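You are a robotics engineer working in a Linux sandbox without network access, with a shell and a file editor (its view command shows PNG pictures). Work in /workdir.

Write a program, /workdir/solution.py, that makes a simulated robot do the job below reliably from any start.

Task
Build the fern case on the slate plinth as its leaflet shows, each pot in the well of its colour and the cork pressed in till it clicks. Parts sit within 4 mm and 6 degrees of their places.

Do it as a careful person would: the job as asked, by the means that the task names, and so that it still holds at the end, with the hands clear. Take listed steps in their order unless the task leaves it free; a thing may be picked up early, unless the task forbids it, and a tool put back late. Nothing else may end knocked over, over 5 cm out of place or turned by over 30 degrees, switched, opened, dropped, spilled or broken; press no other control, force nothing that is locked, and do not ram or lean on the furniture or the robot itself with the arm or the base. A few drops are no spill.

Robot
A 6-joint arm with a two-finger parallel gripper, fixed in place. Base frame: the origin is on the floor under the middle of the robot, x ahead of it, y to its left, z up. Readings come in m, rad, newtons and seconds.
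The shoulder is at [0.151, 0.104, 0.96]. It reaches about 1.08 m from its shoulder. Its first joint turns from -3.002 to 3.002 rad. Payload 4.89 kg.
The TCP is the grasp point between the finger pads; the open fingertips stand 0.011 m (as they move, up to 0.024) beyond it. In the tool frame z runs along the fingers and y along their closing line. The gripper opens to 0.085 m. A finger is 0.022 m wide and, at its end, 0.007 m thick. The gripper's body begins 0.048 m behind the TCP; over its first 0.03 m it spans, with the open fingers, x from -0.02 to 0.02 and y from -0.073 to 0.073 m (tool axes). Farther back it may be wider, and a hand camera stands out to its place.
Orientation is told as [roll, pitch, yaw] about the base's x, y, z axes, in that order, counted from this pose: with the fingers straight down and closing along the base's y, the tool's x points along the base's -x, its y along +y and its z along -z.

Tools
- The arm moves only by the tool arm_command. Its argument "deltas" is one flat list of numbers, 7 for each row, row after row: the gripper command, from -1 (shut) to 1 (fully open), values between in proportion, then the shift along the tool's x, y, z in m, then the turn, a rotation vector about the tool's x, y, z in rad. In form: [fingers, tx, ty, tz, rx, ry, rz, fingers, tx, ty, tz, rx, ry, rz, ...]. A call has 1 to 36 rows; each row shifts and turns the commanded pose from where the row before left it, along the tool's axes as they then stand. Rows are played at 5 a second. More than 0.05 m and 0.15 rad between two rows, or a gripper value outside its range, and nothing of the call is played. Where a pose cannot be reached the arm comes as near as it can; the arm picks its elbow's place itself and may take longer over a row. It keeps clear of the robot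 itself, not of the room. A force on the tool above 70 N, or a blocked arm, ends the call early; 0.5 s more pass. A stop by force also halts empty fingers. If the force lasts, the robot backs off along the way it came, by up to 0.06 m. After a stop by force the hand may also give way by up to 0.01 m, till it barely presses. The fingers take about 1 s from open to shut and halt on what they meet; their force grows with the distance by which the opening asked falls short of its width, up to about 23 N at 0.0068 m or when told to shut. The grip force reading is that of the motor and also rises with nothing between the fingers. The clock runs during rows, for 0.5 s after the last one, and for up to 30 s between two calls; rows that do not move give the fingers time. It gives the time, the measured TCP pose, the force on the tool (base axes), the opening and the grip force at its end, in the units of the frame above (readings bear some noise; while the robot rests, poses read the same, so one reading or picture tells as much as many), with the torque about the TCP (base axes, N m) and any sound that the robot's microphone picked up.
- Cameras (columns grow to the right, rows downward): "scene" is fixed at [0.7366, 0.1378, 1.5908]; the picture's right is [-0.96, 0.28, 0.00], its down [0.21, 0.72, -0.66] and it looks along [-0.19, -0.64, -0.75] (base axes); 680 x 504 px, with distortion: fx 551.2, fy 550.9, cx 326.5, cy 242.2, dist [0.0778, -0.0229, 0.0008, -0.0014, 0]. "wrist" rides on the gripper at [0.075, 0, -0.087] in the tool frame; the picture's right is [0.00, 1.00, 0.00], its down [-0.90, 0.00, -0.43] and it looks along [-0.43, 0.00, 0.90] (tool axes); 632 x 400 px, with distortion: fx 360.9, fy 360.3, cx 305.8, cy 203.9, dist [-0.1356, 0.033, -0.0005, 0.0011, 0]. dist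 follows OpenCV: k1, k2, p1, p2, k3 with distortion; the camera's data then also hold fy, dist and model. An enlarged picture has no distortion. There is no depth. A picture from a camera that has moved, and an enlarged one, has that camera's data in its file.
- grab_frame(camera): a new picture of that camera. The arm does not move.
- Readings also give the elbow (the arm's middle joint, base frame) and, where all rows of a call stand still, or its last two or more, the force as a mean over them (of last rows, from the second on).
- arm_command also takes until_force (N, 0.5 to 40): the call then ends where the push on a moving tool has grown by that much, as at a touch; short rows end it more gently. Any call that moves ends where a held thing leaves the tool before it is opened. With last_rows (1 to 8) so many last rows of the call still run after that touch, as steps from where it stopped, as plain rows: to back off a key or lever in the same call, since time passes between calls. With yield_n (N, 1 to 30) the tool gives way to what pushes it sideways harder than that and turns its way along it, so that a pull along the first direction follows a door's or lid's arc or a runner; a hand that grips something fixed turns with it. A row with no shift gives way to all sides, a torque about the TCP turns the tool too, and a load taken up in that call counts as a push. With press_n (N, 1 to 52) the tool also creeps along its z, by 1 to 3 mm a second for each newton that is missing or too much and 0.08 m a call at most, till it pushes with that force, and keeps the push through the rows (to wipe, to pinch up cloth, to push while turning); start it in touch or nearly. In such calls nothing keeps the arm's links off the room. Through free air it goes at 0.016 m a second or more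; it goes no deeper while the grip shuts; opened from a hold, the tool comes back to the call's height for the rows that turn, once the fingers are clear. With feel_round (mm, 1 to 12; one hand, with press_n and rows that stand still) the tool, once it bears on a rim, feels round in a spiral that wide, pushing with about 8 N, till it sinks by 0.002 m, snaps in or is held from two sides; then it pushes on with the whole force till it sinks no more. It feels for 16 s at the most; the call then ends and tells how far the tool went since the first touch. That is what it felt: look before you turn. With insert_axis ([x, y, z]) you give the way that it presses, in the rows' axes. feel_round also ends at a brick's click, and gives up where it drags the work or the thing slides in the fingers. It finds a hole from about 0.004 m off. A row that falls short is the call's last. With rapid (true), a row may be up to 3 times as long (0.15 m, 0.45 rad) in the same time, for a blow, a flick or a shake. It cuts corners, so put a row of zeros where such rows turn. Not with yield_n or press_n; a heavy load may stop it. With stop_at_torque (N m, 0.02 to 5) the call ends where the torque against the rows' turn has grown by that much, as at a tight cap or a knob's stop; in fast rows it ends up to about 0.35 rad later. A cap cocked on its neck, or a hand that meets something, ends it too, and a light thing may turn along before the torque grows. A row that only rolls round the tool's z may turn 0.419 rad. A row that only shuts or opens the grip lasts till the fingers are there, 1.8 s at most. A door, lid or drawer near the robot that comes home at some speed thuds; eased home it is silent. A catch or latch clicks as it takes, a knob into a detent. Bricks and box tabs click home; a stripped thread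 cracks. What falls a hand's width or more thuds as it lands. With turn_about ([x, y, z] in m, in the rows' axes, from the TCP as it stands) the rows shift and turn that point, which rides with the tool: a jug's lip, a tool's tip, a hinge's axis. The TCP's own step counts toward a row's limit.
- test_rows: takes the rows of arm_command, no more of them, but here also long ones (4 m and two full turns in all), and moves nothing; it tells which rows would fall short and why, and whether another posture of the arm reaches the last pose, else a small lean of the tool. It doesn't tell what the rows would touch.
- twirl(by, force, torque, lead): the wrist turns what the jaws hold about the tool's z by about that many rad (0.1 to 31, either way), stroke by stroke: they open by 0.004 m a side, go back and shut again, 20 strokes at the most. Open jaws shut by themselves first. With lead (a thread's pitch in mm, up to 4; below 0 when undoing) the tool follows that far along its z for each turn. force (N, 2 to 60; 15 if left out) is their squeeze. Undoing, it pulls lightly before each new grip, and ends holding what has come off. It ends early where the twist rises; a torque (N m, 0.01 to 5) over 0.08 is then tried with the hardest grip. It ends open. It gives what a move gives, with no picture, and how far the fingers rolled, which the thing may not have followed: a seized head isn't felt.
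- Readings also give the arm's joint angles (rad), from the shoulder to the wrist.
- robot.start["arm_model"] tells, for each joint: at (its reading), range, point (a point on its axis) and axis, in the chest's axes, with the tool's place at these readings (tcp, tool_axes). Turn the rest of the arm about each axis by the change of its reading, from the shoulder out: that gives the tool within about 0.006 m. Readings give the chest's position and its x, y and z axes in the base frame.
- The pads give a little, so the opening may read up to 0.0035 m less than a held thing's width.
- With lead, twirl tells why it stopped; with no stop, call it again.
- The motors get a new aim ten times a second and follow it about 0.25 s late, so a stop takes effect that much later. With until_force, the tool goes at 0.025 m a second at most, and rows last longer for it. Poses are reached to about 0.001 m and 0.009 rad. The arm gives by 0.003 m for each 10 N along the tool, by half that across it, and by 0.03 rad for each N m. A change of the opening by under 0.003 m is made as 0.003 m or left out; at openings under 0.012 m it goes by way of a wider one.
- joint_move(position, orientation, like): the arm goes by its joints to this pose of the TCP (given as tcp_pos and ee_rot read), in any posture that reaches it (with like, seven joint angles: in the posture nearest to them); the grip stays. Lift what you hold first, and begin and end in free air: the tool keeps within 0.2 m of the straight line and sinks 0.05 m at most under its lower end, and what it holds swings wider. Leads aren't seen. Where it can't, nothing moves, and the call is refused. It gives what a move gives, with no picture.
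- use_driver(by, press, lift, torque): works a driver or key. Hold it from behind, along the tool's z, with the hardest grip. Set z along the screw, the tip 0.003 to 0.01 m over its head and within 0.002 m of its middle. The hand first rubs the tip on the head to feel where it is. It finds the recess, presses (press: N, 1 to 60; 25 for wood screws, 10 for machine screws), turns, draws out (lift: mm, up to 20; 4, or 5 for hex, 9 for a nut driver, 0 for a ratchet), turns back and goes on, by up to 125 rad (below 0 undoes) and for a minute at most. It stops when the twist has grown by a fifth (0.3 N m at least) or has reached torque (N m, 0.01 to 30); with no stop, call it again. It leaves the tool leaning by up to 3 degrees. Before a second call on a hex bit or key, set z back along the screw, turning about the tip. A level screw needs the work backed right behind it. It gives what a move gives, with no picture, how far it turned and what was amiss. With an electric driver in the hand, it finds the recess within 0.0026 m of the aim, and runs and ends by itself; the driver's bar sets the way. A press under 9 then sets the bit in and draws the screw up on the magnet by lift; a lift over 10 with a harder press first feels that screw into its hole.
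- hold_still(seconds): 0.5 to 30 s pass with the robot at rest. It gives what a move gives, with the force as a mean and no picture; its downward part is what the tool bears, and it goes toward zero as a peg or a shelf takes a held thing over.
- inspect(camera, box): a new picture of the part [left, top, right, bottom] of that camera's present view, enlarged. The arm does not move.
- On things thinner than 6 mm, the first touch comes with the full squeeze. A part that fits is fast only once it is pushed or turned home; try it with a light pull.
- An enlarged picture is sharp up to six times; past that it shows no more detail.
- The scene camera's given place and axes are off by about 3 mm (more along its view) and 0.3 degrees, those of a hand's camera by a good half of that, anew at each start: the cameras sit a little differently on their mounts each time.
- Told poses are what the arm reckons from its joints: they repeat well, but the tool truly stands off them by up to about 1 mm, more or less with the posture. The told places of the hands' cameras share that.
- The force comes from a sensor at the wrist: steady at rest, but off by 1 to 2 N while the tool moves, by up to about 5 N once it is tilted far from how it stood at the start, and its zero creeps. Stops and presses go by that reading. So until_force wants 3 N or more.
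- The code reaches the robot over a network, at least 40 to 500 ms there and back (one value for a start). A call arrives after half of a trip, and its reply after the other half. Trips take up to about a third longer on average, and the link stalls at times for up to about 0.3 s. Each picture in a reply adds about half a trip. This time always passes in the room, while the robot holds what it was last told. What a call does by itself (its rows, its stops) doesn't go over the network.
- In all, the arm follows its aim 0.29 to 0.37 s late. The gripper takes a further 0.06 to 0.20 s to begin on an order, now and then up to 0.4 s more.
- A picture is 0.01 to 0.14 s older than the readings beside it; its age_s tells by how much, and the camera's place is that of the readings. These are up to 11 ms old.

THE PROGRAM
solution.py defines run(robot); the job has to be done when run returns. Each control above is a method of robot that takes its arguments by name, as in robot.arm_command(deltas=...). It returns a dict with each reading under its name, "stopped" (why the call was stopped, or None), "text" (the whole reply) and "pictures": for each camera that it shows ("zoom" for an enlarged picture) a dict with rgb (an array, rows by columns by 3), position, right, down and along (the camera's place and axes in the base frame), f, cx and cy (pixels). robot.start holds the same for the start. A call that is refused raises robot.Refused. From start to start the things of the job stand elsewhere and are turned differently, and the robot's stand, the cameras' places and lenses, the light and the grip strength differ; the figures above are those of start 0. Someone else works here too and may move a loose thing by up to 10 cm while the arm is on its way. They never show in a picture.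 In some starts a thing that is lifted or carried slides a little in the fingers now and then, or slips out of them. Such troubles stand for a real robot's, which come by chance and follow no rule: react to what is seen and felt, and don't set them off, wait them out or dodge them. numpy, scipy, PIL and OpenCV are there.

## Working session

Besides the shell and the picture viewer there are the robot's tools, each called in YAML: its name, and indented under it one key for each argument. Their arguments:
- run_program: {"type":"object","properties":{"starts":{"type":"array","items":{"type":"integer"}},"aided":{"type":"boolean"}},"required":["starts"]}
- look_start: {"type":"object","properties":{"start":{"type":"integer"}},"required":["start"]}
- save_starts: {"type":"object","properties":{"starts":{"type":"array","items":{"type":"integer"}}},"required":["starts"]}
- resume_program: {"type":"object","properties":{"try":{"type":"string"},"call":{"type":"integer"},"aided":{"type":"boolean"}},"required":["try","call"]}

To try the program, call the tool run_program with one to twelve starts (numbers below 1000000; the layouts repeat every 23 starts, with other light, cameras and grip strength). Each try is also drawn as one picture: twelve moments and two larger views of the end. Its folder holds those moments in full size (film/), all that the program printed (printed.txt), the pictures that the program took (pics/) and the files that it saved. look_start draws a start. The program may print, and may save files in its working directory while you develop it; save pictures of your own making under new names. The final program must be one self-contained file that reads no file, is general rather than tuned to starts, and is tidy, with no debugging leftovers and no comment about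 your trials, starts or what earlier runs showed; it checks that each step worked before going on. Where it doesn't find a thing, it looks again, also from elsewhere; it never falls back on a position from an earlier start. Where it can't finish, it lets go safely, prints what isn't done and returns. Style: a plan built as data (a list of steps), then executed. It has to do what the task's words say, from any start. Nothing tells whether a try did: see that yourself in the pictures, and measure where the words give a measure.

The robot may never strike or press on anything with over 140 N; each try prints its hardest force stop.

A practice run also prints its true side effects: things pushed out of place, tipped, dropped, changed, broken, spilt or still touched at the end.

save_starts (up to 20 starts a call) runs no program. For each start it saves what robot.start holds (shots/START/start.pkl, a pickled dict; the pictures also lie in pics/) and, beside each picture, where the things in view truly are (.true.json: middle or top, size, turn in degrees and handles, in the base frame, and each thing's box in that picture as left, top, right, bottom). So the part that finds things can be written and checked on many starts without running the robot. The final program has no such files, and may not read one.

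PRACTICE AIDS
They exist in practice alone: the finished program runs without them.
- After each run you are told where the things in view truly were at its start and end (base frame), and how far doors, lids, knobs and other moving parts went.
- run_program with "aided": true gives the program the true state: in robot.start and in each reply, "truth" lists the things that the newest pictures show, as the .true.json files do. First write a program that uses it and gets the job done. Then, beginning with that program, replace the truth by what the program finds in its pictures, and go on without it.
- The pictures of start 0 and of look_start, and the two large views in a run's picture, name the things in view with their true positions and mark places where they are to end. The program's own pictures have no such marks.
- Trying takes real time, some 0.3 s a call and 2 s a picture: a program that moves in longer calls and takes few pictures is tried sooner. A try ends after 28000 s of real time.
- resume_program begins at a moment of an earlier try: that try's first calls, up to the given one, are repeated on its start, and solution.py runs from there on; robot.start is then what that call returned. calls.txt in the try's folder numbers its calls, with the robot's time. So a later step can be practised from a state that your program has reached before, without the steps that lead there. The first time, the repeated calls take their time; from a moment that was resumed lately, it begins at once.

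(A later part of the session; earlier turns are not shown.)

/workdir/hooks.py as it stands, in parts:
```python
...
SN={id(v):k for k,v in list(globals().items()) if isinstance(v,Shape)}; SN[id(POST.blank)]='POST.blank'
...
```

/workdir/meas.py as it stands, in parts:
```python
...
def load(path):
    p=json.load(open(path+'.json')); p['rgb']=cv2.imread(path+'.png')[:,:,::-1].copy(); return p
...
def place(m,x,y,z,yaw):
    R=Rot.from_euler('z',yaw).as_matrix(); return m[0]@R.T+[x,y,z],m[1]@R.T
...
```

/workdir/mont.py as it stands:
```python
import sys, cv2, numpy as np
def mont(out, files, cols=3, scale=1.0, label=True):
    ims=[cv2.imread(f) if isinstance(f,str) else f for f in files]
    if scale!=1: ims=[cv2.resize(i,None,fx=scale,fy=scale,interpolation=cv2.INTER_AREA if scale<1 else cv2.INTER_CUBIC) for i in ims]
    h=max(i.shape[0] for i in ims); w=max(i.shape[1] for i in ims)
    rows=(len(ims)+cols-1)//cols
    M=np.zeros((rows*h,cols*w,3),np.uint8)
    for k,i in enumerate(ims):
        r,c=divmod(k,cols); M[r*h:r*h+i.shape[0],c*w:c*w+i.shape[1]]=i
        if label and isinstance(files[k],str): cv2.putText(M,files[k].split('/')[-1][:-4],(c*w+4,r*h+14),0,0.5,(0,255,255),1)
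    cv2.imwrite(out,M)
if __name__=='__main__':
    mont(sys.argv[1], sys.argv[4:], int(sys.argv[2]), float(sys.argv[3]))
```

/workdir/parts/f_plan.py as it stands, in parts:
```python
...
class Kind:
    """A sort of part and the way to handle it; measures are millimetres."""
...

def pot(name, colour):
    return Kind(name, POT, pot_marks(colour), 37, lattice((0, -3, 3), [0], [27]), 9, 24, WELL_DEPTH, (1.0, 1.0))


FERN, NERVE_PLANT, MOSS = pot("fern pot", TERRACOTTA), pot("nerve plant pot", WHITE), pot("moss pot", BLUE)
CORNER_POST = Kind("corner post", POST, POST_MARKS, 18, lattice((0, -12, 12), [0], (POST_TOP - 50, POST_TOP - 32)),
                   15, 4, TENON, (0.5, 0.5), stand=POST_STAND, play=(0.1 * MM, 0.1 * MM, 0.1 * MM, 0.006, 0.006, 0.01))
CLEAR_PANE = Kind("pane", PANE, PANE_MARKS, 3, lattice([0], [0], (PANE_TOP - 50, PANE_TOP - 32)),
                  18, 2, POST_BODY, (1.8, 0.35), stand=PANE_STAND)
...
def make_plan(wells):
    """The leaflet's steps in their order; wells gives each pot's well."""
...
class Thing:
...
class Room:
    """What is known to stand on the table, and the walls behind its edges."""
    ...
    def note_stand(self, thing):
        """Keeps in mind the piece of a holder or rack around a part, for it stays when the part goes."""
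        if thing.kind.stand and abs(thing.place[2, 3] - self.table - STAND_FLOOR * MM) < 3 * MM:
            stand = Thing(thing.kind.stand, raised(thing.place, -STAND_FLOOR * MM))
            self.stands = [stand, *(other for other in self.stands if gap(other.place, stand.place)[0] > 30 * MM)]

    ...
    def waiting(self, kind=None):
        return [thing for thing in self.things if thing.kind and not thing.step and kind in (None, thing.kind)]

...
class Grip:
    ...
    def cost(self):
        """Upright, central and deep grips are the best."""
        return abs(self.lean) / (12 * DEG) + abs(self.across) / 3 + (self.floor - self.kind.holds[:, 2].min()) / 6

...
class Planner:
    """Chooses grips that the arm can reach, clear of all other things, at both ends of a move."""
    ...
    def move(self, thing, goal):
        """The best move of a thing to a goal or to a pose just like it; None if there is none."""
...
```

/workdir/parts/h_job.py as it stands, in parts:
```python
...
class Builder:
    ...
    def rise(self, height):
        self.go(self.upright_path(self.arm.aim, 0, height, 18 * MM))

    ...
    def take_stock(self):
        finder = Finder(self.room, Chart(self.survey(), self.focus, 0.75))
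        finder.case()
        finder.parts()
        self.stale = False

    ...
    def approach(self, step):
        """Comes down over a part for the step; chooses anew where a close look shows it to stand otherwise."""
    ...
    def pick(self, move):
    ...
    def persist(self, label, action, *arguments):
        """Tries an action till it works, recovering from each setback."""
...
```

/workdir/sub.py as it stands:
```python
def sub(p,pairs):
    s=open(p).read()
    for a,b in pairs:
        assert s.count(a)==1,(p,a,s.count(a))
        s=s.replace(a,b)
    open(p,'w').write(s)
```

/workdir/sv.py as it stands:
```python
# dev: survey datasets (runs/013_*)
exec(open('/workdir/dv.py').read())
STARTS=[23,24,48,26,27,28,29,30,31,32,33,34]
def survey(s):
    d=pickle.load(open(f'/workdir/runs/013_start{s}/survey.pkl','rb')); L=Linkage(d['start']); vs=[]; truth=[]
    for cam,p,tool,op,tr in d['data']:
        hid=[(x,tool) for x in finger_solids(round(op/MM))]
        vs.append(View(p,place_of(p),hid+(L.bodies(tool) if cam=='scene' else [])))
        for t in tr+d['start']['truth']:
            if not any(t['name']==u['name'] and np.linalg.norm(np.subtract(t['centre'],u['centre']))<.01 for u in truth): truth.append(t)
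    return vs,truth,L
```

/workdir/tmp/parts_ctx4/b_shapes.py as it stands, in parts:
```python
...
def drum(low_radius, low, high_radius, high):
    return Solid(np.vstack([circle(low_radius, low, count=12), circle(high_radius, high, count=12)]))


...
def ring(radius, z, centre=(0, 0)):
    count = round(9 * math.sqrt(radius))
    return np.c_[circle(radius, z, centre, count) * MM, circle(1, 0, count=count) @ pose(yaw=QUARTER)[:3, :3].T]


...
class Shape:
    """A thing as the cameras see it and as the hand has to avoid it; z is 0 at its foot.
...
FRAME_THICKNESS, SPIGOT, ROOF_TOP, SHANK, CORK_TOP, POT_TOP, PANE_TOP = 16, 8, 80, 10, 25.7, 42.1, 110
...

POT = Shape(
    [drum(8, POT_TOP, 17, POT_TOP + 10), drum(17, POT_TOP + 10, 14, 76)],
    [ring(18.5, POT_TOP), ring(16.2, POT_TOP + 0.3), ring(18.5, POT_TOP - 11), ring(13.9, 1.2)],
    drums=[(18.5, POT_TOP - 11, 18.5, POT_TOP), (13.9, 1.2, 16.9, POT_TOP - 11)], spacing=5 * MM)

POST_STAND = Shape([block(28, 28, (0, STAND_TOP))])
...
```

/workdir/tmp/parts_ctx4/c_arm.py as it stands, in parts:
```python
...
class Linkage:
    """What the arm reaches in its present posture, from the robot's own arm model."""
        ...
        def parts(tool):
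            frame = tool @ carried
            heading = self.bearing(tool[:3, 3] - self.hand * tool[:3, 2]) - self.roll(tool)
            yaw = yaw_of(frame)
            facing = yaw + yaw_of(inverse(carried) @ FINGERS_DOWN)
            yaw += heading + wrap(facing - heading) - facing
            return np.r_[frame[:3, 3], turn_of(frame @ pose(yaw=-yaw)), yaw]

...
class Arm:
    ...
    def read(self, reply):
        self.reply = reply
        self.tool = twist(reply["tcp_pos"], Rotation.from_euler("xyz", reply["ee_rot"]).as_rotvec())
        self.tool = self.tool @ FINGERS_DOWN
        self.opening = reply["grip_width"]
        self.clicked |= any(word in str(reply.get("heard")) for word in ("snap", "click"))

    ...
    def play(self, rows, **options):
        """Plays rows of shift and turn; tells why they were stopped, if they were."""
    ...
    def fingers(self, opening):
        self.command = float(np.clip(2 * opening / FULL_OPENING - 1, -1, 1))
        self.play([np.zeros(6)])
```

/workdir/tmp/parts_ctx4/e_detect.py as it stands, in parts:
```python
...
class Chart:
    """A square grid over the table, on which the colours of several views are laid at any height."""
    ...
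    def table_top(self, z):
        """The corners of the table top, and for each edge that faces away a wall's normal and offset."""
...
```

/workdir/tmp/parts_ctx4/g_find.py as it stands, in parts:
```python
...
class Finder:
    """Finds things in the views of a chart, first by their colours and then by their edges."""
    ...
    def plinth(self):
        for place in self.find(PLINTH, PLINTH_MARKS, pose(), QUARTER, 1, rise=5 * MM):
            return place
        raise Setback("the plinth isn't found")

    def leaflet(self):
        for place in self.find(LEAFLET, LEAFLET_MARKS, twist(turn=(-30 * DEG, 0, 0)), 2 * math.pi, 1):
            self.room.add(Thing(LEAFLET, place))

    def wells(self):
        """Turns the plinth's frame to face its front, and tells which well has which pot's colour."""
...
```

```bash
cd /workdir; cat > tmp/rooms.py <<'E'
exec(open('/workdir/sv.py').read())
out={}
for s in STARTS:
    vs,tr,L=survey(s); sc=[v for v in vs if len(v.hiders)>6][0].place
    focus=sc[:3,3]+sc[:3,2]*(0.76-sc[2,3])/sc[2,2]
    chart=Chart(vs,focus,0.75); room=Room(0.74,*chart.table_top(0.74)); F=Finder(room,chart)
    room.plinth=room.add(Thing(PLINTH,F.plinth())); room.table=room.plinth.place[2,3]; wells=F.wells()
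    Finder(room,Chart(vs,focus,0.9,8*MM)).leaflet(); F.parts()
    out[s]=dict(table=room.table,outline=room.outline,walls=room.walls,wells=[wells[k] for k in POTS],things=[(t.kind.name if t.kind else 'PLINTH' if t.shape is PLINTH else 'LEAFLET',t.place) for t in room.things],start=pickle.load(open(f'/workdir/runs/013_start{s}/survey.pkl','rb'))['start'])
    out[s]['start']={k:v for k,v in out[s]['start'].items() if k!='pictures'}
pickle.dump(out,open('/workdir/tmp/rooms.pkl','wb'))
E
cat > rm.py <<'E'
exec(open('/workdir/dv.py').read())
ROOMS=pickle.load(open('/workdir/tmp/rooms.pkl','rb')); KN={k.name:k for k in PARTS_LIST}
def mkroom(s):
    d=ROOMS[s]; room=Room(d['table'],d['outline'],d['walls'])
    for n,p in d['things']:
        if n in KN: room.note_stand(room.add(Thing(KN[n].shape,p,KN[n])))
        else:
            t=room.add(Thing(globals()[n],p))
            if n=='PLINTH': room.plinth=t
    return room,Linkage(d['start']),make_plan(dict(zip(POTS,d['wells'])))
E
cat > tmp/p1.py <<'E'
exec(open('/workdir/rm.py').read())
for s in ROOMS:
    room,L,plan=mkroom(s); o=[]; t0=time.time()
    for st in plan:
        P=Planner(room,L); goal=room.plinth.place@st.seat
        ms=[m for m in (P.move(t,goal) for t in room.waiting(st.kind)) if m]
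        if not ms: o.append('NONE'); break
        m=min(ms,key=lambda m:m.cost); g=m.grip
        o.append('%s%s%s:%.1f'%(st.kind.name.split()[-1][:2],'/%d'%round(g.lean/DEG) if g.lean else '','^' if g.floor>st.kind.holds[:,2].min() else '',m.cost)+('x' if g.across else ''))
        m.thing.place=m.goal; m.thing.step=st; m.thing.seat=st.seat
    print(s%23,*o,'%.0fs'%(time.time()-t0))
E
python3 tmp/rooms.py; python3 tmp/p1.py
```

```text
0 po:0.0 po:0.1 po:0.0 po:0.2 po:0.4 po:0.4 po:0.3 pa:2.0 pa:1.5 pa^:3.1 pa:1.5 fr:0.0 ro:0.0 co/-10:2.3 19s
1 po:0.0 po:0.1 po/5:0.8 po:0.1 po:0.1 po:0.3 po:0.1 pa:1.9 pa:1.5 pa^:3.3 pa/10:2.0 fr:0.0 ro:0.0 co/-5:2.1 21s
2 po:0.0 po/-5:0.6 po:0.0 po/-5:0.6 po:0.5 po:0.3 po:0.4 pa/-5:2.7 pa/-10:2.4 pa/-5^:7.2 pa/-5:2.2 fr:0.0 ro:0.0 co/-20:3.4 17s
3 po:0.0 po:0.0 po/-5:0.6 po:0.4 po:0.3 po:0.2 po:0.2 pa:1.4 pa^:3.2 pa^:3.0 pa/-10:2.2 fr:0.0 ro:0.0 co:2.1 25s
4 po:0.0 po:0.0 po:0.2 po:0.3 po:0.2 po:0.2 po:0.2 pa:1.8 pa:3.1 pa^:3.0 pa:1.7 fr:0.0 ro/-20:1.7 co:2.0 25s
5 po:0.0 po/-30:2.9 po/-5:0.5 po:0.3 po:0.1 po:0.1 po:0.0 pa:2.2 pa/-5:3.0 pa^:3.2 pa/-10:2.0 fr:0.0 ro:0.0 co/-5:2.7 24s
6 po:0.0 po:0.0 po/-5:0.6 po:0.3 po:0.2 po:0.2 po:0.1 pa:1.8 pa^:3.2 pa^:3.0 pa:1.6 fr:0.0 ro:0.0 co:2.0 24s
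7 po:0.0 po:0.1 po/20:2.4 po:0.2 po:0.2 po:0.3 po:0.5 pa:1.9 pa^:3.1 pa/-5^:4.1 pa/30:3.5 fr:0.0 ro/-25:2.1 co:2.0 26s
8 po:0.0 po:0.0 po:0.2 po:0.2 po:0.2 po:0.1 po:0.2 pa:1.7 pa^:3.2 pa^:3.1 pa/5:2.3 fr:0.0 ro:0.0 co:2.0 24s
9 po/-15:1.4 po:0.2 po:0.0 po:0.2 po:0.3 po:0.2 po:0.2 pa:2.5 pa^:3.0 pa^:3.3 pa/-10:2.0 fr:0.0 ro:0.0 co:2.0 26s
10 po:0.0 po:0.1 po:0.0 po:0.2 po:0.3 po:0.3 po:0.2 pa:2.0 pa^:3.0 pa^:3.1 pa/-10:2.0 fr:0.0 ro:0.0 co:2.0 25s
11 po/-5:0.4 po:0.1 po/5:0.7 po:0.1 po:0.1 po:0.0 po:0.1 pa:2.0 pa:2.4 pa^:3.4 pa/-5:2.2 fr:0.0 ro:0.0 co/-5:2.1 26s
```

```bash
cd /workdir; python3 - <<'E'
from sub import sub
sub('parts/f_plan.py',[
('(PANE_TOP - 50, PANE_TOP - 32)','(PANE_TOP - 46, PANE_TOP - 30)'),
('abs(self.lean) / (12 * DEG) + abs(self.across) / 3 + (self.floor - self.kind.holds[:, 2].min()) / 6','abs(self.lean) / (8 * DEG) + abs(self.across) / 2 + (self.floor - self.kind.holds[:, 2].min()) / 4'),
])
E
python3 tmp/p1.py
```

```text
0 po:0.0 po:0.1 po:0.0 po:0.2 po:0.4 po:0.4 po:0.3 pa:1.9 pa:1.0 pa^:4.1 pa:0.9 fr:0.0 ro:0.0 co/-10:2.7 12s
1 po:0.0 po:0.1 po/5:1.0 po:0.1 po:0.1 po:0.3 po:0.1 pa:1.5 pa:0.9 pa^:4.2 pa:1.1 fr:0.0 ro:0.0 co/-5:2.3 16s
2 po:0.0 po/-5:0.8 po:0.0 po:0.8 po:0.5 po:0.3 po:0.4 pa/-5:2.7 pa/-10:2.0 pa/-5:7.3 pa/-5:1.8 fr:0.0 ro:0.0 co/-20:4.2 14s
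3 po:0.0 po:0.0 po/-5:0.8 po:0.4 po:0.3 po:0.2 po:0.2 pa:1.0 pa:2.4 pa:3.4 pa:1.3 fr:0.0 ro:0.0 co:2.1 16s
4 po:0.0 po:0.0 po:0.2 po:0.3 po:0.2 po:0.2 po:0.2 pa:1.5 pa:2.7 pa:3.1 pa:1.1 fr:0.0 ro/-20:2.5 co:2.0 16s
5 po:0.0 po/-30:4.2 po/-5:0.7 po:0.3 po:0.1 po:0.1 po:0.0 pa:1.8 pa:2.1 pa:3.6 pa:1.2 fr:0.0 ro:0.0 co/-5:2.9 19s
6 po:0.0 po:0.0 po/-5:0.8 po:0.3 po:0.2 po:0.2 po:0.1 pa:1.6 pa:2.6 pa:3.3 pa:1.0 fr:0.0 ro:0.0 co:2.0 14s
7 po:0.0 po:0.1 po/20:3.2 po:0.2 po:0.2 po:0.3 po:0.5 pa:1.5 pa:3.9 pa/-5:4.2 pa/-20:4.2 fr:0.0 ro/-25:3.1 co:2.0 16s
8 po:0.0 po:0.0 po:0.2 po:0.2 po:0.2 po:0.1 po:0.2 pa:1.3 pa:3.0 pa:3.4 pa:1.3 fr:0.0 ro:0.0 co:2.0 13s
9 po/-15:2.1 po:0.2 po:0.0 po:0.2 po:0.3 po:0.2 po:0.2 pa:2.1 pa:2.6 pa:3.2 pa:1.1 fr:0.0 ro:0.0 co:2.0 14s
10 po:0.0 po:0.1 po:0.0 po:0.2 po:0.3 po:0.3 po:0.2 pa:1.6 pa:2.4 pa:3.2 pa:1.2 fr:0.0 ro:0.0 co:2.0 13s
11 po/-5:0.6 po:0.1 po/5:0.9 po:0.1 po:0.1 po:0.0 po:0.1 pa:1.6 pa:1.8 pa:3.7 pa:1.7 fr:0.0 ro:0.0 co/-5:2.3 16s
```

```bash
cd /workdir; python3 - <<'E'
from sub import sub
sub('parts/b_shapes.py',[('''POT = Shape(
    [drum(8, POT_TOP, 17, POT_TOP + 10), drum(17, POT_TOP + 10, 14, 76)],
    [ring(18.5, POT_TOP), ring(16.2, POT_TOP + 0.3), ring(18.5, POT_TOP - 11), ring(13.9, 1.2)],
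    drums=[(18.5, POT_TOP - 11, 18.5, POT_TOP), (13.9, 1.2, 16.9, POT_TOP - 11)], spacing=5 * MM)
''','''TALL_POT, LOW_POT = (Shape(
    [drum(8, POT_TOP, 17, POT_TOP + 10), drum(17, POT_TOP + 10, 14, plant_top)],
    [ring(18.5, POT_TOP), ring(16.2, POT_TOP + 0.3), ring(18.5, POT_TOP - 11), ring(13.9, 1.2)],
    drums=[(18.5, POT_TOP - 11, 18.5, POT_TOP), (13.9, 1.2, 16.9, POT_TOP - 11)], spacing=5 * MM)
    for plant_top in (76, 58))
''')])
sub('parts/f_plan.py',[('''def pot(name, colour):
    return Kind(name, POT, pot''','''def pot(name, shape, colour):
    return Kind(name, shape, pot'''),
('''FERN, NERVE_PLANT, MOSS = pot("fern pot", TERRACOTTA), pot("nerve plant pot", WHITE), pot("moss pot", BLUE)
''','''FERN = pot("fern pot", TALL_POT, TERRACOTTA)
NERVE_PLANT = pot("nerve plant pot", TALL_POT, WHITE)
MOSS = pot("moss pot", LOW_POT, BLUE)
''')])
E
cat >> hooks.py <<'E'
if os.path.exists('/workdir/exp.py'): exec(compile(open('/workdir/exp.py').read(),'exp.py','exec'))
E
cat > tmp/exp_drop.py <<'E'
# dev experiment: let parts fall from some height and see how they come to rest
def _run(robot):
    b=Builder(robot); plan=make_plan(b.persist("survey",b.get_bearings)); b.take_stock()
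    rng=np.random.default_rng(int(abs(robot.start['pictures']['scene']['position'][0])*1e6))
    for st in [plan[i] for i in (13,0,1,2,3,4,7,8)]:
        try:
            m=b.approach(st); b.pick(m); h=rng.uniform(0,0.04) if not st.kind.stand else rng.uniform(0.02,0.07)
            a=b.arm; a.play([np.r_[0,0,-h/2,0,0,0]]*2+[np.zeros(6)]*0) if False else None
            rows=[a.command,0,0,-h/2,0,0,0]*2; a.command=2*(a.opening+0.006)/0.085-1
            rows+=[a.command,0,0,-0.003,0,0,0]*4
            a.read(robot.arm_command(deltas=rows)); a.aim=a.tool; b.move=None; b.room.things.remove(m.thing)
            b.rise(0.08); a.fingers(0.085)
            r=robot.grab_frame(camera='wrist'); r2=robot.grab_frame(camera='scene')
            c=[t for t in r['truth']+r2['truth'] if t['name'].endswith(st.kind.name.split()[-1]) ]
            t=min(c,key=lambda t:np.linalg.norm(m.thing.home[:2,3]-t['centre'][:2]))
            print(st.kind.name,'h%.0f'%(30+h*1e3),'moved',np.round((np.array(t['centre'][:2])-m.thing.home[:2,3])*1e3),'z',t['centre'][2],'tilt',t['tilt'])
        except Setback as e: print(st.label,e); b.move=None; b.rise(0.07)
    data=[]
    for k in range(2):
        vs=b.survey(); data.append([(v.n,v.cam,v.place,[(s.corners,p) for s,p in v.hiders]) for v in vs])
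    r=robot.grab_frame(camera='wrist'); r2=robot.grab_frame(camera='scene')
    pickle.dump(dict(views=data,truth=r['truth']+r2['truth'],table=b.room.table,outline=b.room.outline,walls=b.room.walls,focus=b.focus,things=[(t.kind.name if t.kind else SN[id(t.shape)],t.place) for t in b.room.things],stands=[(SN[id(t.shape)],t.place) for t in b.room.stands]),open('drop.pkl','wb'))
E
cp tmp/exp_drop.py exp.py; python3 tmp/p1.py | head -3
```

```text
0 po:0.0 po:0.1 po:0.0 po:0.2 po:0.4 po:0.4 po:0.3 pa:1.9 pa:1.0 pa:2.9 pa:0.9 fr:0.0 ro:0.0 co/-10:2.7 9s
1 po:0.0 po:0.1 po/5:1.0 po:0.1 po:0.1 po:0.3 po:0.1 pa:1.5 pa:0.9 pa/5:3.9 pa:1.1 fr:0.0 ro:0.0 co/-5:2.3 13s
2 po:0.0 po/-5:0.8 po:0.0 po:0.8 po:0.5 po:0.3 po:0.4 pa/-5:2.7 pa/-10:2.0 pa/-5:5.9 pa/-5:1.8 fr:0.0 ro:0.0 co/-20:4.2 11s
```

run_program:
  starts: [92,95,96,97,98,99]
  aided: true

```text
start 92: the program ran to its end; ended at 316 s after 197 calls; force stops 0; side effects: case nerve pot broken; picture: runs/017_start92/film.png
truly, at the start (base frame, m): slate plinth middle [0.641, -0.497, 0.755], turned 73.0 degrees; fern pot middle [0.314, -0.705, 0.778], turned -166.0 degrees; nerve plant pot middle [0.223, -0.572, 0.778], turned 168.0 degrees; moss pot middle [0.384, -0.801, 0.769], turned 151.0 degrees; corner post middle [0.704, -0.194, 0.819], turned -58.0 degrees; corner post middle [0.662, -0.22, 0.819], turned -148.0 degrees; corner post middle [0.619, -0.247, 0.819], turned -148.0 degrees; corner post middle [0.577, -0.273, 0.819], turned 122.0 degrees; clear pane middle [0.835, -0.252, 0.803], turned -49.0 degrees; clear pane middle [0.802, -0.281, 0.803], turned -49.0 degrees; clear pane middle [0.769, -0.31, 0.803], turned -49.0 degrees; clear pane middle [0.736, -0.34, 0.803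], turned -49.0 degrees; oak frame middle [0.385, -0.539, 0.748], turned -136.0 degrees; glazed roof middle [0.516, -0.716, 0.78], turned -150.0 degrees; vent cork middle [0.353, -0.875, 0.753], turned -35.0 degrees
truly, at the end (base frame, m): slate plinth middle [0.641, -0.497, 0.755], turned 73.0 degrees; fern pot middle [0.375, -0.655, 0.759], turned 110.0 degrees; nerve plant pot middle [-2.513, 7.463, -60.038], turned -13.0 degrees; corner post middle [0.704, -0.194, 0.819], turned -58.0 degrees; corner post middle [0.662, -0.221, 0.819], turned -149.0 degrees; corner post middle [0.619, -0.247, 0.819], turned -148.0 degrees; corner post middle [0.577, -0.273, 0.819], turned 122.0 degrees; clear pane middle [0.835, -0.252, 0.803], turned -49.0 degrees; clear pane middle [0.802, -0.281, 0.803], turned -49.0 degrees; clear pane middle [0.768, -0.31, 0.803], turned -49.0 degrees; clear pane middle [0.735, -0.339, 0.803], turned -49.0 degrees; oak frame middle [0.385, -0.539, 0.748], turned -136.0 degrees; glazed roof middle [0.516, -0.716, 0.78], turned -150.0 degrees; post holder middle [0.641, -0.233, 0.753], turned -148.0 degrees; pane holder middle [0.786, -0.296, 0.753], turned -139.0 degrees
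cork h46 moved [1. 2.] z 0.753 tilt 0
fern pot h70 moved [62. 50.] z 0.759 tilt 90
nerve plant pot h66 moved [152. -83.] z 0.759 tilt 90
moss pot h65 moved [-40.   1.] z 0.758 tilt 81
corner post h51 moved [ 1. -0.] z 0.819 tilt 0
corner post h80 moved [ 1. -1.] z 0.819 tilt 0
pane h91 moved [1. 0.] z 0.803 tilt 0
pane h79 moved [-0.  0.] z 0.803 tilt 0

start 95: the program ran to its end; ended at 354 s after 182 calls; force stops 0; side effects: none; picture: runs/017_start95/film.png
truly, at the start (base frame, m): slate plinth middle [0.616, -0.348, 0.755], turned 153.0 degrees; fern pot middle [0.391, -0.694, 0.778], turned 91.0 degrees; nerve plant pot middle [0.305, -0.521, 0.778], turned 43.0 degrees; moss pot middle [0.219, -0.595, 0.769], turned -85.0 degrees; corner post middle [0.689, -0.058, 0.819], turned -50.0 degrees; corner post middle [0.651, -0.091, 0.819], turned -140.0 degrees; corner post middle [0.613, -0.123, 0.819], turned -140.0 degrees; corner post middle [0.574, -0.155, 0.819], turned 130.0 degrees; clear pane middle [0.805, -0.147, 0.803], turned -45.0 degrees; clear pane middle [0.774, -0.178, 0.803], turned -45.0 degrees; clear pane middle [0.742, -0.209, 0.803], turned -45.0 degrees; clear pane middle [0.711, -0.24, 0.803], turned -45.0 degrees; oak frame middle [0.367, -0.38, 0.748], turned -136.0 degrees; glazed roof middle [0.492, -0.528, 0.78], turned -141.0 degrees; vent cork middle [0.579, -0.702, 0.753], turned 13.0 degrees
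truly, at the end (base frame, m): slate plinth middle [0.616, -0.348, 0.755], turned 153.0 degrees; fern pot middle [0.32, -0.716, 0.759], turned 123.0 degrees; nerve plant pot middle [0.306, -0.52, 0.778], turned 46.0 degrees; moss pot middle [0.187, -0.555, 0.769], turned -87.0 degrees; corner post middle [0.689, -0.058, 0.819], turned -50.0 degrees; corner post middle [0.651, -0.09, 0.819], turned -140.0 degrees; corner post middle [0.613, -0.123, 0.819], turned -140.0 degrees; corner post middle [0.574, -0.155, 0.819], turned 130.0 degrees; clear pane middle [0.805, -0.147, 0.803], turned -45.0 degrees; clear pane middle [0.774, -0.178, 0.803], turned -45.0 degrees; clear pane middle [0.741, -0.208, 0.803], turned -45.0 degrees; clear pane middle [0.71, -0.239, 0.803], turned -46.0 degrees; oak frame middle [0.367, -0.38, 0.748], turned -136.0 degrees; glazed roof middle [0.492, -0.528, 0.78], turned -141.0 degrees; vent cork middle [0.58, -0.702, 0.753], turned 8.0 degrees; pane holder middle [0.758, -0.194, 0.753], turned -135.0 degrees
cork h44 moved [ 2. -2.] z 0.753 tilt 0
fern pot h67 moved [-71. -23.] z 0.759 tilt 90
nerve plant pot h34 moved [1. 0.] z 0.778 tilt 0
moss pot it isn't where it was
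corner post h96 moved [-0. -1.] z 0.819 tilt 0
corner post h80 moved [-0. -1.] z 0.819 tilt 0
pane h96 moved [-1.  0.] z 0.803 tilt 0
pane h58 moved [-1.  0.] z 0.803 tilt 0

start 96: the program ran to its end; ended at 226 s after 121 calls; force stops 0; side effects: none; picture: runs/017_start96/film.png
truly, at the start (base frame, m): slate plinth middle [0.494, -0.384, 0.755], turned -40.0 degrees; nerve plant pot middle [0.147, -0.637, 0.778], turned 152.0 degrees; moss pot middle [0.598, -0.541, 0.769], turned -4.0 degrees; corner post middle [0.705, -0.151, 0.819], turned -45.0 degrees; corner post middle [0.67, -0.186, 0.819], turned -135.0 degrees; corner post middle [0.635, -0.222, 0.819], turned -135.0 degrees; corner post middle [0.6, -0.257, 0.819], turned 135.0 degrees; clear pane middle [0.878, -0.308, 0.803], turned -62.0 degrees; clear pane middle [0.84, -0.329, 0.803], turned -62.0 degrees; clear pane middle [0.801, -0.35, 0.803], turned -62.0 degrees; clear pane middle [0.762, -0.371, 0.803], turned -62.0 degrees; oak frame middle [0.365, -0.556, 0.748], turned -107.0 degrees; glazed roof middle [0.433, -0.899, 0.78], turned 22.0 degrees; vent cork middle [0.518, -0.683, 0.753], turned -82.0 degrees; post holder middle [0.653, -0.204, 0.753], turned -135.0 degrees
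truly, at the end (base frame, m): slate plinth middle [0.494, -0.384, 0.755], turned -40.0 degrees; fern pot middle [1.103, -0.331, 0.759], turned -159.0 degrees; nerve plant pot middle [0.147, -0.637, 0.778], turned 152.0 degrees; moss pot middle [0.598, -0.541, 0.769], turned -4.0 degrees; corner post middle [0.676, -0.173, 0.819], turned -45.0 degrees; corner post middle [0.64, -0.208, 0.819], turned -136.0 degrees; corner post middle [0.604, -0.244, 0.819], turned -135.0 degrees; corner post middle [0.569, -0.278, 0.819], turned 135.0 degrees; clear pane middle [0.878, -0.308, 0.803], turned -62.0 degrees; clear pane middle [0.84, -0.329, 0.803], turned -62.0 degrees; clear pane middle [0.801, -0.349, 0.803], turned -62.0 degrees; clear pane middle [0.762, -0.371, 0.803], turned -62.0 degrees; oak frame middle [0.365, -0.556, 0.748], turned -107.0 degrees; glazed roof middle [0.433, -0.899, 0.78], turned 22.0 degrees; vent cork middle [0.537, -0.673, 0.753], turned -63.0 degrees; post holder middle [0.622, -0.225, 0.753], turned -135.0 degrees
cork h67 moved [19. 11.] z 0.753 tilt 88
fern pot the arm was stopped in row 3: the held thing left the tool; the commanded pose is now the measured one
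nerve plant pot the arm was stopped in row 3: the force on the tool changed by as much as was asked; the commanded pose now lies on the row's line, as far along as the tool got
moss pot the arm was stopped in row 3: the force on the tool changed by as much as was asked; the commanded pose now lies on the row's line, as far along as the tool got
front left post the arm was stopped in row 2: the force on the tool changed by as much as was asked; the commanded pose now lies on the row's line, as far along as the tool got
front right post the arm was stopped in row 1: the force on the tool changed by as much as was asked; the commanded pose now lies on the row's line, as far along as the tool got
back pane the arm was stopped in row 2: the force on the tool changed by as much as was asked; the commanded pose now lies on the row's line, as far along as the tool got
left pane it isn't where it was

start 97: the program ran to its end; ended at 371 s after 193 calls; force stops 0; side effects: none; picture: runs/017_start97/film.png
truly, at the start (base frame, m): slate plinth middle [0.578, -0.498, 0.755], turned -144.0 degrees; fern pot middle [0.251, -0.683, 0.778], turned -4.0 degrees; nerve plant pot middle [0.505, -0.915, 0.778], turned 38.0 degrees; moss pot middle [0.318, -0.875, 0.769], turned 13.0 degrees; corner post middle [0.722, -0.202, 0.819], turned -55.0 degrees; corner post middle [0.681, -0.231, 0.819], turned -145.0 degrees; corner post middle [0.64, -0.259, 0.819], turned -145.0 degrees; corner post middle [0.598, -0.288, 0.819], turned 125.0 degrees; clear pane middle [0.824, -0.343, 0.803], turned -31.0 degrees; clear pane middle [0.802, -0.38, 0.803], turned -31.0 degrees; clear pane middle [0.779, -0.418, 0.803], turned -31.0 degrees; clear pane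 middle [0.757, -0.456, 0.803], turned -31.0 degrees; oak frame middle [0.327, -0.55, 0.748], turned -129.0 degrees; glazed roof middle [0.474, -0.702, 0.78], turned -112.0 degrees; vent cork middle [0.657, -0.617, 0.753], turned -138.0 degrees; post holder middle [0.66, -0.245, 0.753], turned -145.0 degrees
truly, at the end (base frame, m): slate plinth middle [0.578, -0.498, 0.755], turned -144.0 degrees; nerve plant pot middle [0.495, -0.91, 0.778], turned 46.0 degrees; corner post middle [0.722, -0.202, 0.819], turned -55.0 degrees; corner post middle [0.681, -0.231, 0.819], turned -145.0 degrees; corner post middle [0.639, -0.259, 0.819], turned -145.0 degrees; corner post middle [0.598, -0.288, 0.819], turned 125.0 degrees; clear pane middle [0.824, -0.343, 0.803], turned -31.0 degrees; clear pane middle [0.802, -0.38, 0.803], turned -31.0 degrees; clear pane middle [0.779, -0.417, 0.803], turned -31.0 degrees; clear pane middle [0.759, -0.454, 0.803], turned -31.0 degrees; oak frame middle [0.327, -0.55, 0.748], turned -129.0 degrees; glazed roof middle [0.474, -0.702, 0.78], turned -112.0 degrees; vent cork middle [0.658, -0.616, 0.753], turned -139.0 degrees; post holder middle [0.66, -0.245, 0.753], turned -145.0 degrees; pane holder middle [0.79, -0.399, 0.753], turned -121.0 degrees
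cork h41 moved [1. 0.] z 0.753 tilt 0
fern pot h67 moved [-62.  11.] z 0.759 tilt 90
nerve plant pot h46 moved [-10.   4.] z 0.778 tilt 0
moss pot h31 moved [-23.  13.] z 0.758 tilt 81
corner post h72 moved [ 0. -1.] z 0.819 tilt 0
corner post h58 moved [ 0. -0.] z 0.819 tilt 0
pane h66 moved [3. 1.] z 0.803 tilt 4
pane h60 moved [0. 1.] z 0.803 tilt 0

start 98: the program ran to its end; ended at 301 s after 197 calls; force stops 0; side effects: none; picture: runs/017_start98/film.png
truly, at the start (base frame, m): slate plinth middle [0.65, -0.497, 0.755], turned 150.0 degrees; fern pot middle [0.488, -0.394, 0.778], turned -97.0 degrees; nerve plant pot middle [0.237, -0.68, 0.778], turned -170.0 degrees; moss pot middle [0.552, -0.764, 0.769], turned 97.0 degrees; corner post middle [0.653, -0.177, 0.819], turned -33.0 degrees; corner post middle [0.626, -0.218, 0.819], turned -123.0 degrees; corner post middle [0.598, -0.26, 0.819], turned -123.0 degrees; corner post middle [0.571, -0.302, 0.819], turned 147.0 degrees; clear pane middle [0.835, -0.277, 0.803], turned -39.0 degrees; clear pane middle [0.808, -0.311, 0.803], turned -39.0 degrees; clear pane middle [0.78, -0.345, 0.803], turned -39.0 degrees; clear pane middle [0.752, -0.379, 0.803], turned -39.0 degrees; oak frame middle [0.342, -0.531, 0.748], turned -88.0 degrees; glazed roof middle [0.485, -0.66, 0.78], turned -137.0 degrees; vent cork middle [0.395, -0.722, 0.753], turned -102.0 degrees; post holder middle [0.612, -0.239, 0.753], turned -123.0 degrees
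truly, at the end (base frame, m): slate plinth middle [0.65, -0.497, 0.755], turned 150.0 degrees; fern pot middle [0.479, -0.332, 0.759], turned 142.0 degrees; nerve plant pot middle [0.181, -0.703, 0.759], turned 85.0 degrees; moss pot middle [0.551, -0.763, 0.769], turned 96.0 degrees; corner post middle [0.653, -0.176, 0.819], turned -33.0 degrees; corner post middle [0.626, -0.218, 0.819], turned -123.0 degrees; corner post middle [0.598, -0.26, 0.819], turned -123.0 degrees; corner post middle [0.571, -0.302, 0.819], turned 146.0 degrees; clear pane middle [0.835, -0.277, 0.803], turned -39.0 degrees; clear pane middle [0.808, -0.311, 0.803], turned -39.0 degrees; clear pane middle [0.777, -0.346, 0.803], turned -39.0 degrees; clear pane middle [0.751, -0.379, 0.803], turned -39.0 degrees; oak frame middle [0.342, -0.531, 0.748], turned -88.0 degrees; glazed roof middle [0.485, -0.66, 0.78], turned -137.0 degrees; vent cork middle [0.394, -0.722, 0.753], turned -109.0 degrees; post holder middle [0.612, -0.239, 0.753], turned -123.0 degrees
cork h53 moved [-2.  1.] z 0.753 tilt 0
fern pot h69 moved [-11.  62.] z 0.759 tilt 90
nerve plant pot h62 moved [-58. -22.] z 0.759 tilt 90
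moss pot h47 moved [-3.  2.] z 0.769 tilt 0
corner post h71 moved [-1. -0.] z 0.819 tilt 0
corner post h79 moved [-2. -0.] z 0.819 tilt 0
pane h61 moved [-3.  0.] z 0.803 tilt 0
pane h79 moved [-5. -1.] z 0.803 tilt 3

start 99: the program ran to its end; ended at 363 s after 182 calls; force stops 0; side effects: none; picture: runs/017_start99/film.png
truly, at the start (base frame, m): slate plinth middle [0.592, -0.381, 0.755], turned 32.0 degrees; fern pot middle [0.457, -0.676, 0.778], turned 156.0 degrees; nerve plant pot middle [0.425, -0.754, 0.778], turned -3.0 degrees; moss pot middle [0.618, -0.797, 0.769], turned 141.0 degrees; corner post middle [0.777, -0.15, 0.819], turned -45.0 degrees; corner post middle [0.741, -0.185, 0.819], turned -135.0 degrees; corner post middle [0.706, -0.22, 0.819], turned -135.0 degrees; corner post middle [0.67, -0.255, 0.819], turned 135.0 degrees; clear pane middle [0.933, -0.334, 0.803], turned -83.0 degrees; clear pane middle [0.889, -0.339, 0.803], turned -83.0 degrees; clear pane middle [0.845, -0.345, 0.803], turned -83.0 degrees; clear pane middle [0.802, -0.35, 0.803], turned -83.0 degrees; oak frame middle [0.393, -0.543, 0.748], turned 144.0 degrees; glazed roof middle [0.512, -0.884, 0.78], turned 28.0 degrees; vent cork middle [0.307, -0.659, 0.753], turned -62.0 degrees; post holder middle [0.723, -0.203, 0.753], turned -135.0 degrees
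truly, at the end (base frame, m): slate plinth middle [0.592, -0.381, 0.755], turned 32.0 degrees; nerve plant pot middle [0.442, -0.745, 0.778], turned -10.0 degrees; moss pot middle [0.654, -0.771, 0.758], turned 142.0 degrees; corner post middle [0.777, -0.15, 0.819], turned -45.0 degrees; corner post middle [0.742, -0.185, 0.819], turned -136.0 degrees; corner post middle [0.706, -0.22, 0.819], turned -135.0 degrees; corner post middle [0.67, -0.255, 0.819], turned 135.0 degrees; clear pane middle [0.933, -0.334, 0.803], turned -83.0 degrees; clear pane middle [0.889, -0.339, 0.803], turned -83.0 degrees; clear pane middle [0.847, -0.345, 0.803], turned -83.0 degrees; clear pane middle [0.805, -0.35, 0.803], turned -83.0 degrees; oak frame middle [0.393, -0.543, 0.748], turned 144.0 degrees; glazed roof middle [0.512, -0.884, 0.78], turned 28.0 degrees; post holder middle [0.723, -0.203, 0.753], turned -135.0 degrees; pane holder middle [0.867, -0.342, 0.753], turned -173.0 degrees
cork it isn't where it was
fern pot h56 moved [15.  6.] z 0.778 tilt 0
nerve plant pot h44 moved [16.  9.] z 0.778 tilt 0
moss pot h67 moved [35. 26.] z 0.758 tilt 81
corner post h58 moved [-1. -0.] z 0.819 tilt 0
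corner post h74 moved [-0. -0.] z 0.819 tilt 0
pane h77 moved [ 3. -0.] z 0.803 tilt 4
pane h67 moved [ 1. -1.] z 0.803 tilt 2
```

```bash
cd /workdir; grep -v "cand\|still_there\|look_at" runs/017_start96/log.txt | awk '/choose fern/{f=1} f' | head -30 | cut -c1-200; python3 - <<'E'
import cv2,glob
from mont import mont
f=sorted(glob.glob('runs/017_start96/film/*.png'))
mont('tmp/f.png',f[5:11],3,0.8)
E
```

```text
> choose fern pot
  = choose az 270 lean 0 hold 0 0 27 cost 0.0
 c58 arm n11  t114 p[0.2252, -0.6805, 0.9428] r[0.002, -0.002, -1.567] F[0.3, -0.4, -0.9] T[0.06, 0.04, 0.0] w0.0848  
 c59 arm n4 {'until_force': 6.0} t119 p[0.2252, -0.6806, 0.8604] r[0.0, -0.002, -1.567] F[-0.5, 0.4, 0.6] T[-0.05, -0.06, 0.01] w0.0848  
 c60 arm n1  t120 p[0.2252, -0.6806, 0.8604] r[0.0, -0.002, -1.576] F[-0.4, 0.1, 0.2] T[-0.02, -0.05, 0.0] w0.0468  
   fit111 measure_waiting TALL_POT x1 v[61] (2.37 -0.51 0.00 | 0.00 0.00 0.00) sup 0.55 n 92
 c62 arm n3 {'until_force': 6.0} t123 p[0.2285, -0.6793, 0.8481] r[0.002, 0.007, -1.567] F[-1.0, 0.0, -0.1] T[0.0, -0.13, 0.01] w0.0468  
   fit112 measure_waiting TALL_POT x1 v[63] (0.09 -0.02 0.00 | 0.00 0.00 0.00) sup 0.52 n 91
> pick 
 c64 arm n12 {'until_force': 6.0} t126 p[0.2278, -0.6793, 0.7902] r[0.0, 0.0, -1.567] F[-0.3, 0.2, 0.6] T[-0.04, -0.02, 0.01] w0.0468  
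 c65 arm n1  t129 p[0.2278, -0.6793, 0.7905] r[0.0, 0.0, -1.567] F[0.2, 0.2, 1.0] T[-0.05, -0.01, 0.01] w0.0364  
 c66 arm n3  t130 p[0.2277, -0.6793, 0.8204] r[0.0, 0.0, -1.567] F[-0.2, 0.0, -0.8] T[0.0, -0.02, -0.02] w0.0304 stopped in row 3: the held thing left the tool; the commande 
  SETBACK in pick the arm was stopped in row 3: the held thing left the tool; the commanded pose is now the measured one
 c67 arm n5  t132 p[0.2276, -0.679, 0.8903] r[0.0, 0.0, -1.567] F[-0.4, 0.2, -1.5] T[-0.03, -0.04, -0.02] w0.0304  
> choose nerve plant pot
  = choose az 270 lean 0 hold 0 0 27 cost 0.0
 c68 arm n6  t135 p[0.1434, -0.6381, 0.9432] r[0.0, 0.0, -1.567] F[-0.4, 0.2, -0.8] T[-0.03, -0.05, 0.0] w0.0304  
 c69 arm n4 {'until_force': 6.0} t138 p[0.1435, -0.6383, 0.8923] r[0.0, -0.002, -1.567] F[-0.1, 0.2, 0.7] T[-0.15, 0.0, -0.01] w0.0304 stopped in row 3: the force on the tool changed by as much a 
 c70 arm n5  t140 p[0.1437, -0.6376, 0.962] r[0.0, 0.0, -1.567] F[-0.1, 0.0, -1.3] T[-0.01, -0.01, -0.02] w0.0304  
> choose moss pot
  = choose az 300 lean 0 hold 0 0 27 cost 0.0
 c71 arm n15  t145 p[0.5962, -0.5448, 0.9421] r[0.002, 0.0, -1.052] F[-1.0, 0.1, -1.1] T[-0.03, -0.14, -0.01] w0.0304  
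 c72 arm n4 {'until_force': 6.0} t149 p[0.5958, -0.545, 0.8743] r[0.002, 0.0, -1.052] F[-0.1, 0.0, 0.8] T[-0.01, 0.0, 0.0] w0.0304 stopped in row 3: the force on the tool changed by as much a 
 c73 arm n5  t151 p[0.596, -0.5447, 0.9438] r[0.002, 0.0, -1.052] F[-0.4, -0.2, -1.2] T[0.02, -0.06, -0.02] w0.0304  
> choose front left post
  = choose az 0 lean 0 hold 0 0 79 cost 0.2
 c74 arm n17  t156 p[0.704, -0.1531, 0.9436] r[0.005, 0.002, 0.766] F[-1.3, -0.8, -0.6] T[-0.03, -0.08, 0.0] w0.0301  
 c75 arm n2 {'until_force': 6.0} t158 p[0.7042, -0.1533, 0.9255] r[0.005, 0.002, 0.764] F[-1.5, -0.1, 0.5] T[-0.17, -0.07, 0.01] w0.0301 stopped in row 2: the force on the tool changed by as much a 
 c76 arm n5  t159 p[0.7041, -0.1527, 0.9957] r[0.007, 0.0, 0.764] F[-0.4, 0.1, -0.8] T[-0.01, -0.04, -0.02] w0.0301  
> choose front right post
```

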